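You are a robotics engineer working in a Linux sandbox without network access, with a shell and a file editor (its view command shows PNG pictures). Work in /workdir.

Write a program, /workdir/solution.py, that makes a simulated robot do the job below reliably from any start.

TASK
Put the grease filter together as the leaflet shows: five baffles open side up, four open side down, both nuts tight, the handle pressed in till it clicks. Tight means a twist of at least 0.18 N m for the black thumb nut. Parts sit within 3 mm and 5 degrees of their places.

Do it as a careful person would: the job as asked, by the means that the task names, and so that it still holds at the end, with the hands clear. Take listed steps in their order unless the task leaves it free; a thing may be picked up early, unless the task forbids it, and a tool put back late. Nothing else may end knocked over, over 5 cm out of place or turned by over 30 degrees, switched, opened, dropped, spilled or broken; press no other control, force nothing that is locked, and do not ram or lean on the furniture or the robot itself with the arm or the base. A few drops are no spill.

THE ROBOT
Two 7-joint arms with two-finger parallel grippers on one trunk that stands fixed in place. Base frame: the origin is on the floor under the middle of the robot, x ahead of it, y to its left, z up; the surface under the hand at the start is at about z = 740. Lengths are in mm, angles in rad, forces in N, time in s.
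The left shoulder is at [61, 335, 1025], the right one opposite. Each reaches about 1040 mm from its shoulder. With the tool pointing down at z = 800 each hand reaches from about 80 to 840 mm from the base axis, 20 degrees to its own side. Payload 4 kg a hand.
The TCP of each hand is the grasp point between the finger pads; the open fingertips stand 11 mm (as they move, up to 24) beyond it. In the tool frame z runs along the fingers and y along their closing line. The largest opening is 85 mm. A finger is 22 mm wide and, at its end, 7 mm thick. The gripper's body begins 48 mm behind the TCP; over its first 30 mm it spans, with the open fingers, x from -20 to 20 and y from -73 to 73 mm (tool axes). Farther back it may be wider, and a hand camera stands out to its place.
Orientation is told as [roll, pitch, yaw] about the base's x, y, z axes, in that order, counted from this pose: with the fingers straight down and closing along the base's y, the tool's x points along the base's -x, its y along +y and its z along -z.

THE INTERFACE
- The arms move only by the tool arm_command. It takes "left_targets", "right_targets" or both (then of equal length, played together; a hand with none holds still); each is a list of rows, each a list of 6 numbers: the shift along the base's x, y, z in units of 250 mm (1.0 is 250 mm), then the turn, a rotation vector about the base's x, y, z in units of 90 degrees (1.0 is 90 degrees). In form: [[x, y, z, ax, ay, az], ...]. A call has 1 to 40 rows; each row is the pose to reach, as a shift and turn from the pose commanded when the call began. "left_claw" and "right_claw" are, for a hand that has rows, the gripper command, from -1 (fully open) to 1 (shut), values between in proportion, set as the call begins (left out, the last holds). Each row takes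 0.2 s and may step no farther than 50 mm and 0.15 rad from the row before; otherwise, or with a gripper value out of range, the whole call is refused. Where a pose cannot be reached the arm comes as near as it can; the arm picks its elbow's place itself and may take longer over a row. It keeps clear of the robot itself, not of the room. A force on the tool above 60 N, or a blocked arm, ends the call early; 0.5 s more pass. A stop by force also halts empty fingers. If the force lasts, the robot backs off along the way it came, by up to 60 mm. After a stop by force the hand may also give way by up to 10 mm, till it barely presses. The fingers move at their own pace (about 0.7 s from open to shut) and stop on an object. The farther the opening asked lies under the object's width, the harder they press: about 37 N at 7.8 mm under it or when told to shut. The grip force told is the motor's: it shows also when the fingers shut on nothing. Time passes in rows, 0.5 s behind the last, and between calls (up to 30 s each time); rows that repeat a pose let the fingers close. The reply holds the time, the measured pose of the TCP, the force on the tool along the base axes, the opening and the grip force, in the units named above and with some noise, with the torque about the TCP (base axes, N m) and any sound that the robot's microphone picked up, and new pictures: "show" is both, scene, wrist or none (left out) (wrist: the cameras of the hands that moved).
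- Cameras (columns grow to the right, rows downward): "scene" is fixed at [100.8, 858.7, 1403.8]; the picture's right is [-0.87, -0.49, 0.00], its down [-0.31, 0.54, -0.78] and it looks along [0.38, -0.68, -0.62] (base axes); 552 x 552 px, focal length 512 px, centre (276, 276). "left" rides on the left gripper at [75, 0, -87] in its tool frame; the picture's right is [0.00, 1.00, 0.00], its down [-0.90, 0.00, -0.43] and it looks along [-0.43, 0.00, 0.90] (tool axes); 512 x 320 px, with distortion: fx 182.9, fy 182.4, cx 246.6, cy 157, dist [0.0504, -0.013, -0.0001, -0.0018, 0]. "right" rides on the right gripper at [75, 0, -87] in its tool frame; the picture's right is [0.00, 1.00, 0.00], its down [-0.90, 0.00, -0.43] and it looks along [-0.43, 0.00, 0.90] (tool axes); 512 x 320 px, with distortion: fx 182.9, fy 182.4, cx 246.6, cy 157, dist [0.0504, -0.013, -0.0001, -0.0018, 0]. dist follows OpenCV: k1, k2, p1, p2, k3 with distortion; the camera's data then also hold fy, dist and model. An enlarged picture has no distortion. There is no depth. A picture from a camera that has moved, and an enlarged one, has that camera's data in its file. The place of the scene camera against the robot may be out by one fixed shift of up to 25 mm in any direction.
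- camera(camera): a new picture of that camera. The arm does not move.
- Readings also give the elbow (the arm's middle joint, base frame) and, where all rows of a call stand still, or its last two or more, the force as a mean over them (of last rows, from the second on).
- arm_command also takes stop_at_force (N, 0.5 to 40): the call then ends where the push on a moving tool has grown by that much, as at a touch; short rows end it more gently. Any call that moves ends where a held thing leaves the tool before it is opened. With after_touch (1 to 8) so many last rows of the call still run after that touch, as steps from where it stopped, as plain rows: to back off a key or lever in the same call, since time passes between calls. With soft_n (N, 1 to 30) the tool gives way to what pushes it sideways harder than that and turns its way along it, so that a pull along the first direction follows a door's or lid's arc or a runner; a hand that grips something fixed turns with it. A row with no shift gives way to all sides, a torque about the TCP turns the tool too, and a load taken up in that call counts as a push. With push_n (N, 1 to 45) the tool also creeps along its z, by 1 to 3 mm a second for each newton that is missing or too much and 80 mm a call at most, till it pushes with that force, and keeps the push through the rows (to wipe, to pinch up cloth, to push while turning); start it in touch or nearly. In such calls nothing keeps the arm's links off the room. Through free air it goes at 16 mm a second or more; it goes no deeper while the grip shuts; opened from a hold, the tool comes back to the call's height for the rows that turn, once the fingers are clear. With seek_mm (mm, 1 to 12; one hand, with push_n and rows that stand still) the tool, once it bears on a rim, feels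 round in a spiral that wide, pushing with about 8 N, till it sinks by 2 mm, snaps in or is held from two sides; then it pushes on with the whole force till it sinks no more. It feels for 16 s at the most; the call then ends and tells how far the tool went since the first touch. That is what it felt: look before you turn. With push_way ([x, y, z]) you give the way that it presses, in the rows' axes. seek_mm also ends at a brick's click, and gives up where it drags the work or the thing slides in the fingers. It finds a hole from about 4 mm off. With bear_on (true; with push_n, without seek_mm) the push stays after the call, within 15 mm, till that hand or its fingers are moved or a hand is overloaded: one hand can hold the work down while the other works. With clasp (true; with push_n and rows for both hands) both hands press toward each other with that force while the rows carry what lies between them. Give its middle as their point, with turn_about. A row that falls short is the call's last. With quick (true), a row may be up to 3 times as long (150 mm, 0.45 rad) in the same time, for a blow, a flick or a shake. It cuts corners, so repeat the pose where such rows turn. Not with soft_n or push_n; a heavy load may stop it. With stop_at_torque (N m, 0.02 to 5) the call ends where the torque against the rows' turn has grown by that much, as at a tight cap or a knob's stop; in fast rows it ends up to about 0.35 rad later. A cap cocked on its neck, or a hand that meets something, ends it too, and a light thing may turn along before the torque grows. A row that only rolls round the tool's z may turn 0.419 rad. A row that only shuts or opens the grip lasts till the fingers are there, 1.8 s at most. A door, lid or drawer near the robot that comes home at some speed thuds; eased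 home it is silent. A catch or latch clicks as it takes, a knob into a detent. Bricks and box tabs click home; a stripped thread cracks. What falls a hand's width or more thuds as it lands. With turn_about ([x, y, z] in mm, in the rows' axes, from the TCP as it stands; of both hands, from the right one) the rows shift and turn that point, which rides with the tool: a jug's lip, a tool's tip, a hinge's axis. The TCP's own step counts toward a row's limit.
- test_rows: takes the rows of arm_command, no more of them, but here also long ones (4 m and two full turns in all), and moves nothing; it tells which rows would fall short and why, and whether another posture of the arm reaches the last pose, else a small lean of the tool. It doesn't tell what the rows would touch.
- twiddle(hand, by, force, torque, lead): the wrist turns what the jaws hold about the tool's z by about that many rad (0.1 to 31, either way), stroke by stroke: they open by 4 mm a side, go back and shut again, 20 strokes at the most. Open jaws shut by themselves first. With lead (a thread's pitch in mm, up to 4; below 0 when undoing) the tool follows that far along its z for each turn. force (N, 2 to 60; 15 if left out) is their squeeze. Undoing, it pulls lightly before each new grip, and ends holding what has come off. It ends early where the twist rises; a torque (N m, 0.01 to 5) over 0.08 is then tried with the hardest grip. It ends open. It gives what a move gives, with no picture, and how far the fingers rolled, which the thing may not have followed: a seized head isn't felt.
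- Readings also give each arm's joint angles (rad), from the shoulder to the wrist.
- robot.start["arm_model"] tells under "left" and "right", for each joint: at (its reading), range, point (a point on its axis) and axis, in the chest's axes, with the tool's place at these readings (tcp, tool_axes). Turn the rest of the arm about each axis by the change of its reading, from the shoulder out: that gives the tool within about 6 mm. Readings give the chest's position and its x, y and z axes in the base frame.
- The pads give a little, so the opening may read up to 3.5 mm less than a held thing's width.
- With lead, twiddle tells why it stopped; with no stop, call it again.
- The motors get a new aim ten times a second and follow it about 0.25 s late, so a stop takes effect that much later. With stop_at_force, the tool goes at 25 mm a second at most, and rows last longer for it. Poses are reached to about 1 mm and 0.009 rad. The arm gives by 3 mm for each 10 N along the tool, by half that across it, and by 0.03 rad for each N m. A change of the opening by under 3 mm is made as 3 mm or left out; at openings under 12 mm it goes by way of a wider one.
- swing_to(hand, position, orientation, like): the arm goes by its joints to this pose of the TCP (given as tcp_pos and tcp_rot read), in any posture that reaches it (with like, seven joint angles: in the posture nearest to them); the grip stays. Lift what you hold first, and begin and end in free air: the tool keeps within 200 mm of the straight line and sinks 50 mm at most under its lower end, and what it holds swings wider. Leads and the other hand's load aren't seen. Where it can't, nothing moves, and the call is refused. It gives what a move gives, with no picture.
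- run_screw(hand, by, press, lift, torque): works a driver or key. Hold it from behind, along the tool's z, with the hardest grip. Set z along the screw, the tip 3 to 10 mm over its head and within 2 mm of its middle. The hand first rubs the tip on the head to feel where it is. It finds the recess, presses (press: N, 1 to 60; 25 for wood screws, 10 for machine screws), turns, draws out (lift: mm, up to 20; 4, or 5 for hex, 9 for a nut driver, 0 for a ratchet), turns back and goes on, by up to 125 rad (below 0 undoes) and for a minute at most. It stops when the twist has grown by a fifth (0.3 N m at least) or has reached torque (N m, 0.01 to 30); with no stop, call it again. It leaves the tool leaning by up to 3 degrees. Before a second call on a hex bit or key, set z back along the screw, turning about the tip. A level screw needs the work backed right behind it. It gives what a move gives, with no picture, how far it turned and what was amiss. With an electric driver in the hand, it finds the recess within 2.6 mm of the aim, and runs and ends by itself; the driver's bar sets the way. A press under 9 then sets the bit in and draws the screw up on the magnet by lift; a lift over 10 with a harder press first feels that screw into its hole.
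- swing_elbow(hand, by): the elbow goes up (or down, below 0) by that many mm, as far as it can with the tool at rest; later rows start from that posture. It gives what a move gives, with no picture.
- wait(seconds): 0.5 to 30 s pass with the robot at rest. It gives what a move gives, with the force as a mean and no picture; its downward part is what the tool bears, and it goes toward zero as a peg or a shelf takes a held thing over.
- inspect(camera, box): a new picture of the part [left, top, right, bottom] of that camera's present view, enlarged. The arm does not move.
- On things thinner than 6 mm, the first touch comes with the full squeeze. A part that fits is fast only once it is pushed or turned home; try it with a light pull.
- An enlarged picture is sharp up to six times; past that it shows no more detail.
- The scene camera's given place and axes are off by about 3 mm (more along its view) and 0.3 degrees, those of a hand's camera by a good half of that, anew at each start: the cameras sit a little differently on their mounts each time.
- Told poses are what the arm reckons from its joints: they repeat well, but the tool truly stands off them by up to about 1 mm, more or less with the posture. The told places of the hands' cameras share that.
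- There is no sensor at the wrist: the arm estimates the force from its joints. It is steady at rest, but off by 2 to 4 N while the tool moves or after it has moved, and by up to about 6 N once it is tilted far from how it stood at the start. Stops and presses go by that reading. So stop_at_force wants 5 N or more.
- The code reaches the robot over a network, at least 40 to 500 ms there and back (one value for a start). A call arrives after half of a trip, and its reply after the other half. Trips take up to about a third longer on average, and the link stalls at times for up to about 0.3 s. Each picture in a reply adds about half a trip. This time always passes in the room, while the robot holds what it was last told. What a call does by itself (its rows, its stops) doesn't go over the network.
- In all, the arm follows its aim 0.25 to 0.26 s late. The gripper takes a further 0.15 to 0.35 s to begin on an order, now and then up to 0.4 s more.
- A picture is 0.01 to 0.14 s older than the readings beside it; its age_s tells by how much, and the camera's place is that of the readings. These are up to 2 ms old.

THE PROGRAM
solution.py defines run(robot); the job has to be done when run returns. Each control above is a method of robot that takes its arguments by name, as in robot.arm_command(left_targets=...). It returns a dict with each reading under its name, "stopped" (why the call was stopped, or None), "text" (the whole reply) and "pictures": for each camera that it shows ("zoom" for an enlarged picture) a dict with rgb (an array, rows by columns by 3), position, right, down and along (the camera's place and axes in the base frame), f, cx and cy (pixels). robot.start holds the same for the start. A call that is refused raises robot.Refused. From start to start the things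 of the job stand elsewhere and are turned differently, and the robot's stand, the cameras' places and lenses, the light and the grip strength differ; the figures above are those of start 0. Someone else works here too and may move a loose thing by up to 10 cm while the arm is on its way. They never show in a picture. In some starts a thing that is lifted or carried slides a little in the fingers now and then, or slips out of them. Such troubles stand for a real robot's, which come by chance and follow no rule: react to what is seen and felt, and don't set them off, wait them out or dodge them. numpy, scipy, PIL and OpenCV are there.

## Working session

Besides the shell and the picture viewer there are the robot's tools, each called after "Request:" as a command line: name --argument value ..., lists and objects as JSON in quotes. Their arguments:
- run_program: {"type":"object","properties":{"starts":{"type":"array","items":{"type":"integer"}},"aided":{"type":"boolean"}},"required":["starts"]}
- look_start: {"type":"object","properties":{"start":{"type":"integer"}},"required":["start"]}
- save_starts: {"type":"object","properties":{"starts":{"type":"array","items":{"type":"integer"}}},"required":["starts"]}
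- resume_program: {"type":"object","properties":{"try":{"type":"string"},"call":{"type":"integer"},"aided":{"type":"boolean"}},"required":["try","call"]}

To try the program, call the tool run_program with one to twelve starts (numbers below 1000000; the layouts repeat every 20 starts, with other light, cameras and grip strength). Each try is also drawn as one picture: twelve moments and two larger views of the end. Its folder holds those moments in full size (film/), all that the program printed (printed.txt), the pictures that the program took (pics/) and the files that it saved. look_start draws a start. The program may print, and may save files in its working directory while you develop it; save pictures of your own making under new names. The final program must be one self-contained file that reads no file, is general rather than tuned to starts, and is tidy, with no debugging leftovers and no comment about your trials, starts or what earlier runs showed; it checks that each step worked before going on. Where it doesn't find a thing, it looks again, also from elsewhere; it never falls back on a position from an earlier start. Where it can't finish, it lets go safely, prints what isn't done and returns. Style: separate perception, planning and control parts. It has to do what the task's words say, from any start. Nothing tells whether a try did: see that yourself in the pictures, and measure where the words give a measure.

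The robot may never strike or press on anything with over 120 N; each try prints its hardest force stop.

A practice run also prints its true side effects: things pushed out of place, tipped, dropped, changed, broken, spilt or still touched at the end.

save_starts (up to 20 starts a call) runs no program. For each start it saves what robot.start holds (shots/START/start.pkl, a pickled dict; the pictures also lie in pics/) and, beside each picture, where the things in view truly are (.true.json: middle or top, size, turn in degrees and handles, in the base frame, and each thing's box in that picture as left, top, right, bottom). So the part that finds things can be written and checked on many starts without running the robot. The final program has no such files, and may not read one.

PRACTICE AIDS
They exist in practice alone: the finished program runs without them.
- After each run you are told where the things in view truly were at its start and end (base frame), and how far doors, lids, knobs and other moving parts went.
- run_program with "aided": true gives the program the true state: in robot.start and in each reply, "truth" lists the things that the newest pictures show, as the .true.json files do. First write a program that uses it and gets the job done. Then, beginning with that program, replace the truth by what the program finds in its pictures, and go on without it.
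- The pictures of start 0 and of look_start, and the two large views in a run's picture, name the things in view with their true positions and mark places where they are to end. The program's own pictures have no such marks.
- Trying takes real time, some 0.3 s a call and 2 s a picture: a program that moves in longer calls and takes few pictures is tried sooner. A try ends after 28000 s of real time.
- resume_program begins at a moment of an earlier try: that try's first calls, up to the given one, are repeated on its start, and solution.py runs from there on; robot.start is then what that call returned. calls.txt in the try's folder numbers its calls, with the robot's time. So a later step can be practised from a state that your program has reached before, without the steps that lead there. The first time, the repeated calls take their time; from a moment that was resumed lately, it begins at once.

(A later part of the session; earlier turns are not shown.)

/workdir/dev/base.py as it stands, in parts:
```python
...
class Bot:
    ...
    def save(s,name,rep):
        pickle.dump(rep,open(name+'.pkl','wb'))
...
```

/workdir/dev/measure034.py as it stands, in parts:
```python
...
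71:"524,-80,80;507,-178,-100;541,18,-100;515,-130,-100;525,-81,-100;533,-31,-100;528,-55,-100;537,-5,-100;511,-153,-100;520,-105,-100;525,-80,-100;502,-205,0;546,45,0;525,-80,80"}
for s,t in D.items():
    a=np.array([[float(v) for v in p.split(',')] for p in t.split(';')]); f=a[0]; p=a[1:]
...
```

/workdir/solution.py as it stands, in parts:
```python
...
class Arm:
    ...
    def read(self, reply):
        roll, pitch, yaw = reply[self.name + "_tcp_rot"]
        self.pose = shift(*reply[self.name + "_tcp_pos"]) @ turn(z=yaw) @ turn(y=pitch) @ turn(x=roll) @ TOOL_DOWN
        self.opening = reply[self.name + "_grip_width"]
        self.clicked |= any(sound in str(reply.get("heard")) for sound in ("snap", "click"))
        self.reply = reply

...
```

Request:
run_program --starts '[17116,18117,19118,20119,21120,22121,23122,24123]' --aided false

```text
start 17116: the program ran to its end; ended at 1141 s after 555 calls; force stops 0; side effects: none; picture: runs/046_start17116/film.png
truly, at the start (base frame, mm): 
truly, at the end (base frame, mm): filter frame middle [604.0, -59.0, 768.0], turned -93.0 degrees; steel baffle middle [599.0, -159.0, 752.0], turned -93.0 degrees; steel baffle middle [609.0, 41.0, 752.0], turned -93.0 degrees; steel baffle middle [604.0, -60.0, 752.0], turned -93.0 degrees; steel baffle middle [602.0, -110.0, 752.0], turned -93.0 degrees; steel baffle middle [607.0, -10.0, 752.0], turned 87.0 degrees; steel baffle middle [607.0, 16.0, 761.0], turned -93.0 degrees; steel baffle middle [599.0, -134.0, 761.0], turned -93.0 degrees; steel baffle middle [605.0, -34.0, 761.0], turned -93.0 degrees; steel baffle middle [603.0, -84.0, 761.0], turned -93.0 degrees; clamp bar middle [603.0, -58.0, 777.0], turned -93.0 degrees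; black thumb nut middle [597.0, -186.0, 790.0], turned 160.0 degrees; black thumb nut middle [611.0, 67.0, 790.0], turned 9.0 degrees; black filter handle middle [603.0, -58.0, 794.0], turned 87.0 degrees; handle block middle [450.0, -400.0, 747.0], turned -90.0 degrees; long black divider middle [522.0, -750.0, 768.0], turned -90.0 degrees
The filter is assembled.

start 18117: the program ran to its end; ended at 1644 s after 795 calls; force stops 0; side effects: none; picture: runs/046_start18117/film.png
truly, at the start (base frame, mm): 
truly, at the end (base frame, mm): filter frame middle [568.0, 81.0, 768.0], turned -88.0 degrees; steel baffle middle [564.0, 181.0, 752.0], turned -88.0 degrees; steel baffle middle [572.0, -20.0, 752.0], turned -88.0 degrees; steel baffle middle [570.0, 31.0, 752.0], turned 92.0 degrees; steel baffle middle [567.0, 131.0, 752.0], turned 92.0 degrees; steel baffle middle [568.0, 80.0, 752.0], turned 92.0 degrees; steel baffle middle [571.0, 5.0, 761.0], turned -88.0 degrees; steel baffle middle [565.0, 157.0, 761.0], turned -88.0 degrees; steel baffle middle [568.0, 107.0, 761.0], turned -88.0 degrees; steel baffle middle [569.0, 56.0, 761.0], turned 92.0 degrees; clamp bar middle [568.0, 82.0, 777.0], turned -88.0 degrees; black thumb nut middle [564.0, 208.0, 790.0], turned 124.0 degrees; black thumb nut middle [572.0, -46.0, 790.0], turned 72.0 degrees; black filter handle middle [568.0, 82.0, 794.0], turned 92.0 degrees; long black divider middle [472.0, -600.0, 768.0], turned -90.0 degrees; short white divider middle [524.0, -600.0, 768.0], turned 90.0 degrees
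Setback with the outer baffles, open side up: the left arm stopped: stopped in row 3 (left hand): the held thing left the tool; the commanded pose is now the measured one
Setback with the inner baffles, open side up: the left arm stopped: stopped in row 5 (left hand): the held thing left the tool; the commanded pose is now the measured one
Setback with the baffles, open side down: the right arm stopped: stopped in row 9 (right hand): the held thing left the tool; the commanded pose is now the measured one
The filter is assembled.

start 19118: the program ran to its end; ended at 1188 s after 563 calls; force stops 0; side effects: none; picture: runs/046_start19118/film.png
truly, at the start (base frame, mm): 
truly, at the end (base frame, mm): filter frame middle [449.0, 57.0, 768.0], turned 2.0 degrees; steel baffle middle [349.0, 54.0, 752.0], turned -178.0 degrees; steel baffle middle [550.0, 59.0, 752.0], turned -178.0 degrees; steel baffle middle [399.0, 56.0, 752.0], turned -178.0 degrees; steel baffle middle [450.0, 58.0, 752.0], turned 2.0 degrees; steel baffle middle [500.0, 58.0, 752.0], turned 2.0 degrees; steel baffle middle [374.0, 54.0, 761.0], turned 2.0 degrees; steel baffle middle [524.0, 59.0, 761.0], turned -178.0 degrees; steel baffle middle [424.0, 56.0, 761.0], turned -178.0 degrees; steel baffle middle [474.0, 57.0, 761.0], turned -178.0 degrees; clamp bar middle [450.0, 57.0, 777.0], turned 2.0 degrees; black thumb nut middle [322.0, 53.0, 790.0], turned -52.0 degrees; black thumb nut middle [576.0, 60.0, 790.0], turned -117.0 degrees; black filter handle middle [450.0, 57.0, 794.0], turned 1.0 degrees; long black divider middle [422.0, -600.0, 768.0], turned -90.0 degrees; short white divider middle [474.0, -600.0, 768.0], turned 90.0 degrees
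Setback with the inner baffles, open side up: the fingers met something on their way to the baffle, open side up
The filter is assembled.

start 20119: the program ran to its end; ended at 1097 s after 536 calls; force stops 0; side effects: none; picture: runs/046_start20119/film.png
truly, at the start (base frame, mm): filter frame middle [547.0, 87.0, 768.0], turned -95.0 degrees; steel baffle middle [562.0, 266.0, 749.0], turned -91.0 degrees; steel baffle middle [502.0, 331.0, 749.0], turned -93.0 degrees; steel baffle middle [541.0, 391.0, 749.0], turned -88.0 degrees; steel baffle middle [602.0, 453.0, 749.0], turned -92.0 degrees; steel baffle middle [510.0, 574.0, 749.0], turned -67.0 degrees; steel baffle middle [540.0, -123.0, 749.0], turned -85.0 degrees; steel baffle middle [529.0, -189.0, 749.0], turned -90.0 degrees; steel baffle middle [620.0, -253.0, 749.0], turned -93.0 degrees; steel baffle middle [560.0, -347.0, 749.0], turned -72.0 degrees; clamp bar middle [334.0, 323.0, 746.0], turned -107.0 degrees; black thumb nut middle [431.0, 488.0, 747.0], turned 106.0 degrees; black thumb nut middle [373.0, 128.0, 747.0], turned 27.0 degrees; black filter handle middle [303.0, 32.0, 747.0], turned 100.0 degrees; handle block middle [350.0, -250.0, 747.0], turned -90.0 degrees; leaflet middle [799.0, 132.0, 873.0], turned -90.0 degrees
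truly, at the end (base frame, mm): filter frame middle [547.0, 88.0, 768.0], turned -95.0 degrees; steel baffle middle [539.0, -13.0, 752.0], turned -95.0 degrees; steel baffle middle [554.0, 187.0, 752.0], turned -95.0 degrees; steel baffle middle [542.0, 37.0, 752.0], turned -95.0 degrees; steel baffle middle [547.0, 86.0, 752.0], turned -95.0 degrees; steel baffle middle [551.0, 138.0, 752.0], turned -94.0 degrees; steel baffle middle [552.0, 163.0, 761.0], turned -95.0 degrees; steel baffle middle [540.0, 13.0, 761.0], turned -95.0 degrees; steel baffle middle [548.0, 112.0, 761.0], turned -95.0 degrees; steel baffle middle [544.0, 63.0, 761.0], turned -95.0 degrees; clamp bar middle [546.0, 88.0, 777.0], turned -95.0 degrees; black thumb nut middle [557.0, 214.0, 790.0], turned 81.0 degrees; black thumb nut middle [536.0, -39.0, 790.0], turned -6.0 degrees; black filter handle middle [546.0, 88.0, 794.0], turned 85.0 degrees; long black divider middle [422.0, -600.0, 768.0], turned -90.0 degrees; short white divider middle [474.0, -600.0, 768.0], turned 90.0 degrees
The filter is assembled.

start 21120: the program ran to its end; ended at 1317 s after 614 calls; force stops 0; side effects: none; picture: runs/046_start21120/film.png
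truly, at the start (base frame, mm): 
truly, at the end (base frame, mm): filter frame middle [488.0, -52.0, 768.0], turned 177.0 degrees; steel baffle middle [589.0, -57.0, 752.0], turned 177.0 degrees; steel baffle middle [388.0, -46.0, 752.0], turned -3.0 degrees; steel baffle middle [437.0, -48.0, 752.0], turned -3.0 degrees; steel baffle middle [539.0, -55.0, 752.0], turned -3.0 degrees; steel baffle middle [488.0, -53.0, 752.0], turned 177.0 degrees; steel baffle middle [513.0, -54.0, 761.0], turned -3.0 degrees; steel baffle middle [413.0, -49.0, 761.0], turned -3.0 degrees; steel baffle middle [564.0, -56.0, 761.0], turned -3.0 degrees; steel baffle middle [462.0, -50.0, 761.0], turned -3.0 degrees; clamp bar middle [488.0, -52.0, 777.0], turned -4.0 degrees; black thumb nut middle [361.0, -45.0, 790.0], turned -49.0 degrees; black thumb nut middle [615.0, -60.0, 790.0], turned -2.0 degrees; black filter handle middle [488.0, -52.0, 794.0], turned 176.0 degrees; rinse aid box middle [594.0, 635.0, 825.0], turned -90.0 degrees; long black divider middle [422.0, -700.0, 768.0], turned -90.0 degrees
Setback with the baffles, open side down: the right arm stopped: stopped in row 3 (right hand): the held thing left the tool; the commanded pose is now the measured one
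The filter is assembled.

start 22121: the program ran to its end; ended at 1423 s after 720 calls; force stops 0; side effects: none; picture: runs/046_start22121/film.png
truly, at the start (base frame, mm): 
truly, at the end (base frame, mm): filter frame middle [545.0, -22.0, 768.0], turned -89.0 degrees; steel baffle middle [543.0, 77.0, 752.0], turned -89.0 degrees; steel baffle middle [548.0, -123.0, 752.0], turned -89.0 degrees; steel baffle middle [546.0, -73.0, 752.0], turned -89.0 degrees; steel baffle middle [545.0, -23.0, 752.0], turned -89.0 degrees; steel baffle middle [544.0, 28.0, 752.0], turned 91.0 degrees; steel baffle middle [544.0, 53.0, 761.0], turned -89.0 degrees; steel baffle middle [545.0, -47.0, 761.0], turned -89.0 degrees; steel baffle middle [546.0, -97.0, 761.0], turned -89.0 degrees; steel baffle middle [543.0, 3.0, 761.0], turned -89.0 degrees; clamp bar middle [545.0, -23.0, 777.0], turned 91.0 degrees; black thumb nut middle [542.0, 105.0, 790.0], turned -146.0 degrees; black thumb nut middle [548.0, -149.0, 790.0], turned 79.0 degrees; black filter handle middle [545.0, -23.0, 794.0], turned 91.0 degrees; rinse aid box middle [594.0, 635.0, 825.0], turned -90.0 degrees; long black divider middle [422.0, -700.0, 768.0], turned -90.0 degrees
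Setback with the inner baffles, open side up: the baffle, open side up does not go into its seat
Setback with the baffles, open side down: the right arm stopped: stopped in row 6 (right hand): the held thing left the tool; the commanded pose is now the measured one
The filter is assembled.

start 23122: the program ran to its end; ended at 1238 s after 585 calls; force stops 0; side effects: none; picture: runs/046_start23122/film.png
truly, at the start (base frame, mm): 
truly, at the end (base frame, mm): filter frame middle [574.0, 56.0, 768.0], turned -178.0 degrees; steel baffle middle [474.0, 53.0, 752.0], turned 2.0 degrees; steel baffle middle [675.0, 58.0, 752.0], turned 2.0 degrees; steel baffle middle [624.0, 57.0, 752.0], turned -178.0 degrees; steel baffle middle [524.0, 54.0, 752.0], turned -178.0 degrees; steel baffle middle [574.0, 56.0, 752.0], turned 2.0 degrees; steel baffle middle [649.0, 58.0, 761.0], turned -178.0 degrees; steel baffle middle [499.0, 53.0, 761.0], turned -178.0 degrees; steel baffle middle [599.0, 56.0, 761.0], turned -178.0 degrees; steel baffle middle [549.0, 55.0, 761.0], turned -178.0 degrees; clamp bar middle [575.0, 56.0, 777.0], turned 2.0 degrees; black thumb nut middle [701.0, 60.0, 790.0], turned -104.0 degrees; black thumb nut middle [447.0, 52.0, 790.0], turned -65.0 degrees; black filter handle middle [575.0, 56.0, 794.0], turned 2.0 degrees; long black divider middle [472.0, -600.0, 768.0], turned -90.0 degrees; short white divider middle [524.0, -600.0, 768.0], turned 90.0 degrees
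Setback with the thumb nuts: the grip is not as wide as the nut
The filter is assembled.

start 24123: the program ran to its end; ended at 1220 s after 519 calls; force stops 0; side effects: none; picture: runs/046_start24123/film.png
truly, at the start (base frame, mm): filter frame middle [518.0, 69.0, 768.0], turned 170.0 degrees; steel baffle middle [483.0, 251.0, 749.0], turned -100.0 degrees; steel baffle middle [613.0, 326.0, 749.0], turned -87.0 degrees; steel baffle middle [517.0, 393.0, 749.0], turned -89.0 degrees; steel baffle middle [563.0, 451.0, 749.0], turned -91.0 degrees; steel baffle middle [541.0, 603.0, 749.0], turned -77.0 degrees; steel baffle middle [529.0, -106.0, 749.0], turned -90.0 degrees; steel baffle middle [500.0, -193.0, 749.0], turned -90.0 degrees; steel baffle middle [565.0, -250.0, 749.0], turned -87.0 degrees; steel baffle middle [571.0, -356.0, 749.0], turned -82.0 degrees; clamp bar middle [336.0, 493.0, 746.0], turned 107.0 degrees; black thumb nut middle [314.0, -2.0, 747.0], turned 135.0 degrees; black thumb nut middle [296.0, -140.0, 747.0], turned 53.0 degrees; black filter handle middle [367.0, -135.0, 765.0], turned -97.0 degrees; handle block middle [367.0, -135.0, 747.0], turned -97.0 degrees
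truly, at the end (base frame, mm): filter frame middle [518.0, 70.0, 768.0], turned 170.0 degrees; steel baffle middle [420.0, 87.0, 752.0], turned -11.0 degrees; steel baffle middle [617.0, 51.0, 752.0], turned -10.0 degrees; steel baffle middle [568.0, 61.0, 752.0], turned -10.0 degrees; steel baffle middle [518.0, 70.0, 752.0], turned -10.0 degrees; steel baffle middle [469.0, 79.0, 752.0], turned -11.0 degrees; steel baffle middle [444.0, 83.0, 761.0], turned -10.0 degrees; steel baffle middle [592.0, 55.0, 761.0], turned -10.0 degrees; steel baffle middle [493.0, 73.0, 761.0], turned -10.0 degrees; steel baffle middle [543.0, 66.0, 761.0], turned -11.0 degrees; clamp bar middle [518.0, 71.0, 777.0], turned 170.0 degrees; black thumb nut middle [643.0, 47.0, 790.0], turned 94.0 degrees; black thumb nut middle [393.0, 93.0, 790.0], turned 28.0 degrees; black filter handle middle [518.0, 71.0, 794.0], turned -10.0 degrees; long black divider middle [422.0, -600.0, 768.0], turned -90.0 degrees; short white divider middle [474.0, -600.0, 768.0], turned 90.0 degrees
The filter is assembled.
```

```bash
cd /workdir && python3 - <<'E'
src=open('dev/measure034.py').read()
D={5104:"517,41,-2;417,44,178;618,39,178;568,40,178;518,40,-2;467,42,178;593,40,178;543,40,178;493,42,-1;442,44,179;517,41,179;390,44,0;644,37,0;517,41,178",
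6105:"579,-93,-5;680,-101,175;480,-83,-5;530,-88,175;630,-97,175;580,-93,-5;655,-99,-5;555,-91,-5;605,-94,-5;505,-87,-5;580,-92,175;453,-81,0;706,-104,0;580,-92,175",
7106:"504,79,92;507,-21,-88;500,178,-88;506,28,-88;504,78,-88;502,129,92;500,154,-88;506,4,-88;503,104,-88;505,54,-88;504,79,-88;499,206,0;508,-48,0;504,79,92",
8107:"558,29,-90;559,-71,-90;557,128,-90;557,-22,-90;558,79,90;557,29,90;557,104,-90;558,-47,-90;558,55,-90;558,4,90;557,29,90;557,156,0;558,-98,0;557,29,90",
9108:"543,75,-84;534,175,-84;548,25,-84;554,-25,-84;543,74,-84;538,125,96;546,50,-84;536,150,-84;550,0,-84;540,100,-84;543,76,-84;531,202,0;556,-51,0;543,76,96",
10109:"484,22,-92;482,-79,-92;486,122,-92;486,73,-92;483,-29,88;484,21,-92;486,97,-92;481,-53,-92;484,48,-92;484,-3,-92;485,22,-91;487,149,0;480,-105,0;485,22,88",
11110:"660,54,-90;660,-46,-90;660,3,-90;659,154,-90;660,53,-90;660,104,-90;659,30,-90;661,80,-90;659,129,-90;660,-21,90;659,54,-90;660,181,0;659,-73,0;659,54,90",
12111:"523,-80,80;506,-179,-100;542,20,-100;514,-130,-100;524,-81,-100;532,-31,-100;527,-55,-100;537,-6,-100;510,-154,-100;519,-105,-101;523,-80,-100;501,-205,0;546,45,0;523,-80,80",
13112:"499,-26,-92;496,-126,-92;503,75,-92;497,-76,-92;498,-25,-92;501,24,88;497,-50,-92;502,50,-92;497,-101,-92;500,0,-92;499,-26,-92;494,-152,0;503,101,0;499,-26,88",
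14113:"542,124,165;640,97,-15;446,149,-15;592,110,-15;493,136,-15;543,123,165;469,142,-15;615,103,-15;566,117,-15;518,130,-15;542,123,-15;420,157,0;665,91,0;542,123,-15",
15114:"605,196,-4;706,187,-4;505,203,-4;656,191,-4;606,195,176;555,199,-4;580,197,-5;681,189,176;631,193,-4;530,201,176;605,195,175;479,205,0;732,186,0;605,195,176",
16115:"423,111,-91;421,10,89;424,210,-91;422,60,-91;424,160,89;422,110,-91;423,85,-91;425,187,-91;422,35,-91;424,137,-91;422,111,89;425,238,0;421,-16,0;422,111,89",
17116:"604,-59,-93;599,-159,-93;609,41,-93;604,-60,-93;602,-110,-93;607,-10,87;607,16,-93;599,-134,-93;605,-34,-93;603,-84,-93;603,-58,-93;597,-186,0;611,67,0;603,-58,87",
18117:"568,81,-88;564,181,-88;572,-20,-88;570,31,92;567,131,92;568,80,92;571,5,-88;565,157,-88;568,107,-88;569,56,92;568,82,-88;564,208,0;572,-46,0;568,82,92",
19118:"449,57,2;349,54,-178;550,59,-178;399,56,-178;450,58,2;500,58,2;374,54,2;524,59,-178;424,56,-178;474,57,-178;450,57,2;322,53,0;576,60,0;450,57,1",
20119:"547,88,-95;539,-13,-95;554,187,-95;542,37,-95;547,86,-95;551,138,-94;552,163,-95;540,13,-95;548,112,-95;544,63,-95;546,88,-95;557,214,0;536,-39,0;546,88,85",
21120:"488,-52,177;589,-57,177;388,-46,-3;437,-48,-3;539,-55,-3;488,-53,177;513,-54,-3;413,-49,-3;564,-56,-3;462,-50,-3;488,-52,-4;361,-45,0;615,-60,0;488,-52,176",
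22121:"545,-22,-89;543,77,-89;548,-123,-89;546,-73,-89;545,-23,-89;544,28,91;544,53,-89;545,-47,-89;546,-97,-89;543,3,-89;545,-23,91;542,105,0;548,-149,0;545,-23,91",
23122:"574,56,-178;474,53,2;675,58,2;624,57,-178;524,54,-178;574,56,2;649,58,-178;499,53,-178;599,56,-178;549,55,-178;575,56,2;701,60,0;447,52,0;575,56,2",
24123:"518,70,170;420,87,-11;617,51,-10;568,61,-10;518,70,-10;469,79,-11;444,83,-10;592,55,-10;493,73,-10;543,66,-11;518,71,170;643,47,0;393,93,0;518,71,-10"}
import numpy as np
exec(src[src.index('for s,t in D.items()'):])
from PIL import Image
import glob
M=Image.new('RGB',(5*320,4*200))
for i,s in enumerate(D):
    f=sorted(glob.glob('runs/04[26]_start%d/pics/*.png'%s))[-1]; M.paste(Image.open(f).convert('RGB').resize((320,200)),(320*(i%5),200*(i//5)))
M.save('v/end046.png')
E
echo; echo "slips: $(cat runs/04[26]_*/printed.txt | grep -c 'left the tool') in $(grep -l 'left the tool' runs/04[26]_*/printed.txt | wc -l) tries"; cat runs/04[26]_*/printed.txt | grep Setback | grep -v 'left the tool' | sed 's/^[^:]*: //' | sort | uniq -c; grep -l assembled runs/04[26]_*/printed.txt | wc -l; cmp solution.py runs/046_start24123/solution.py && echo "solution.py is the tested file"; wc -l solution.py
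```

```text
5104 worst off 1.5 mm, 1 deg
6105 worst off 1.8 mm, 0 deg
7106 worst off 1.3 mm, 0 deg
8107 worst off 1.6 mm, 0 deg
9108 worst off 1.3 mm, 0 deg
10109 worst off 1.3 mm, 1 deg
11110 worst off 1.4 mm, 0 deg
12111 worst off 2.0 mm, 1 deg
13112 worst off 1.5 mm, 0 deg
14113 worst off 2.0 mm, 0 deg
15114 worst off 2.0 mm, 1 deg
16115 worst off 1.4 mm, 0 deg
17116 worst off 1.4 mm, 0 deg
18117 worst off 1.4 mm, 0 deg
19118 worst off 1.4 mm, 1 deg
20119 worst off 2.0 mm, 1 deg
21120 worst off 1.5 mm, 1 deg
22121 worst off 1.4 mm, 0 deg
23122 worst off 1.6 mm, 0 deg
24123 worst off 1.6 mm, 1 deg

slips: 9 in 6 tries
      1 the baffle, open side up does not go into its seat
      1 the baffle, open side up does not sit in the fingers as it should
      1 the fingers met something on their way to the baffle, open side down
      1 the fingers met something on their way to the baffle, open side up
      1 the grip is not as wide as the baffle, open side up
      1 the grip is not as wide as the nut
20
solution.py is the tested file
1867 solution.py
```

View /workdir/v/end046.png

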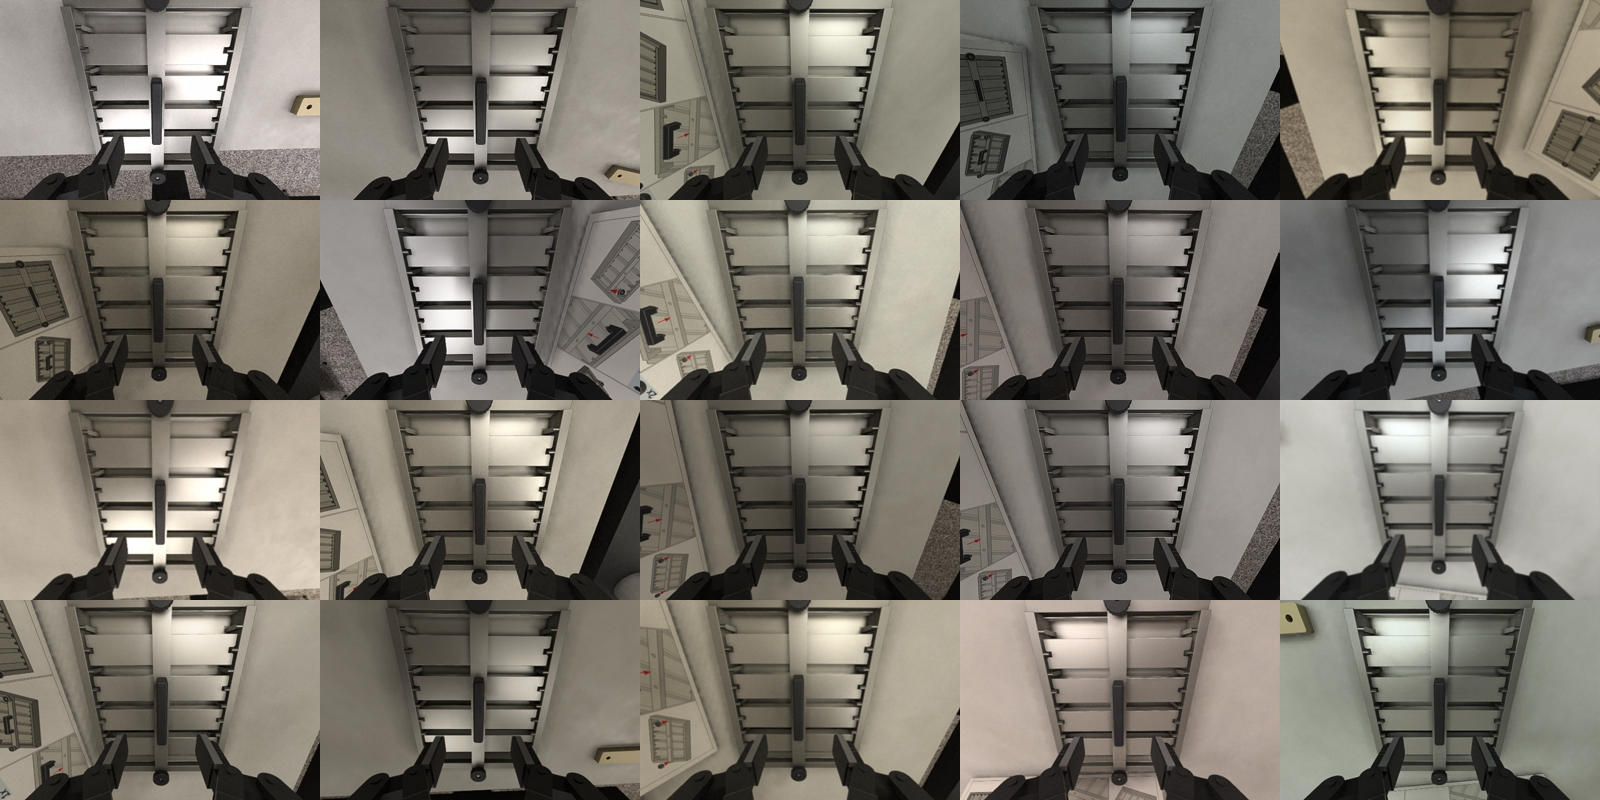

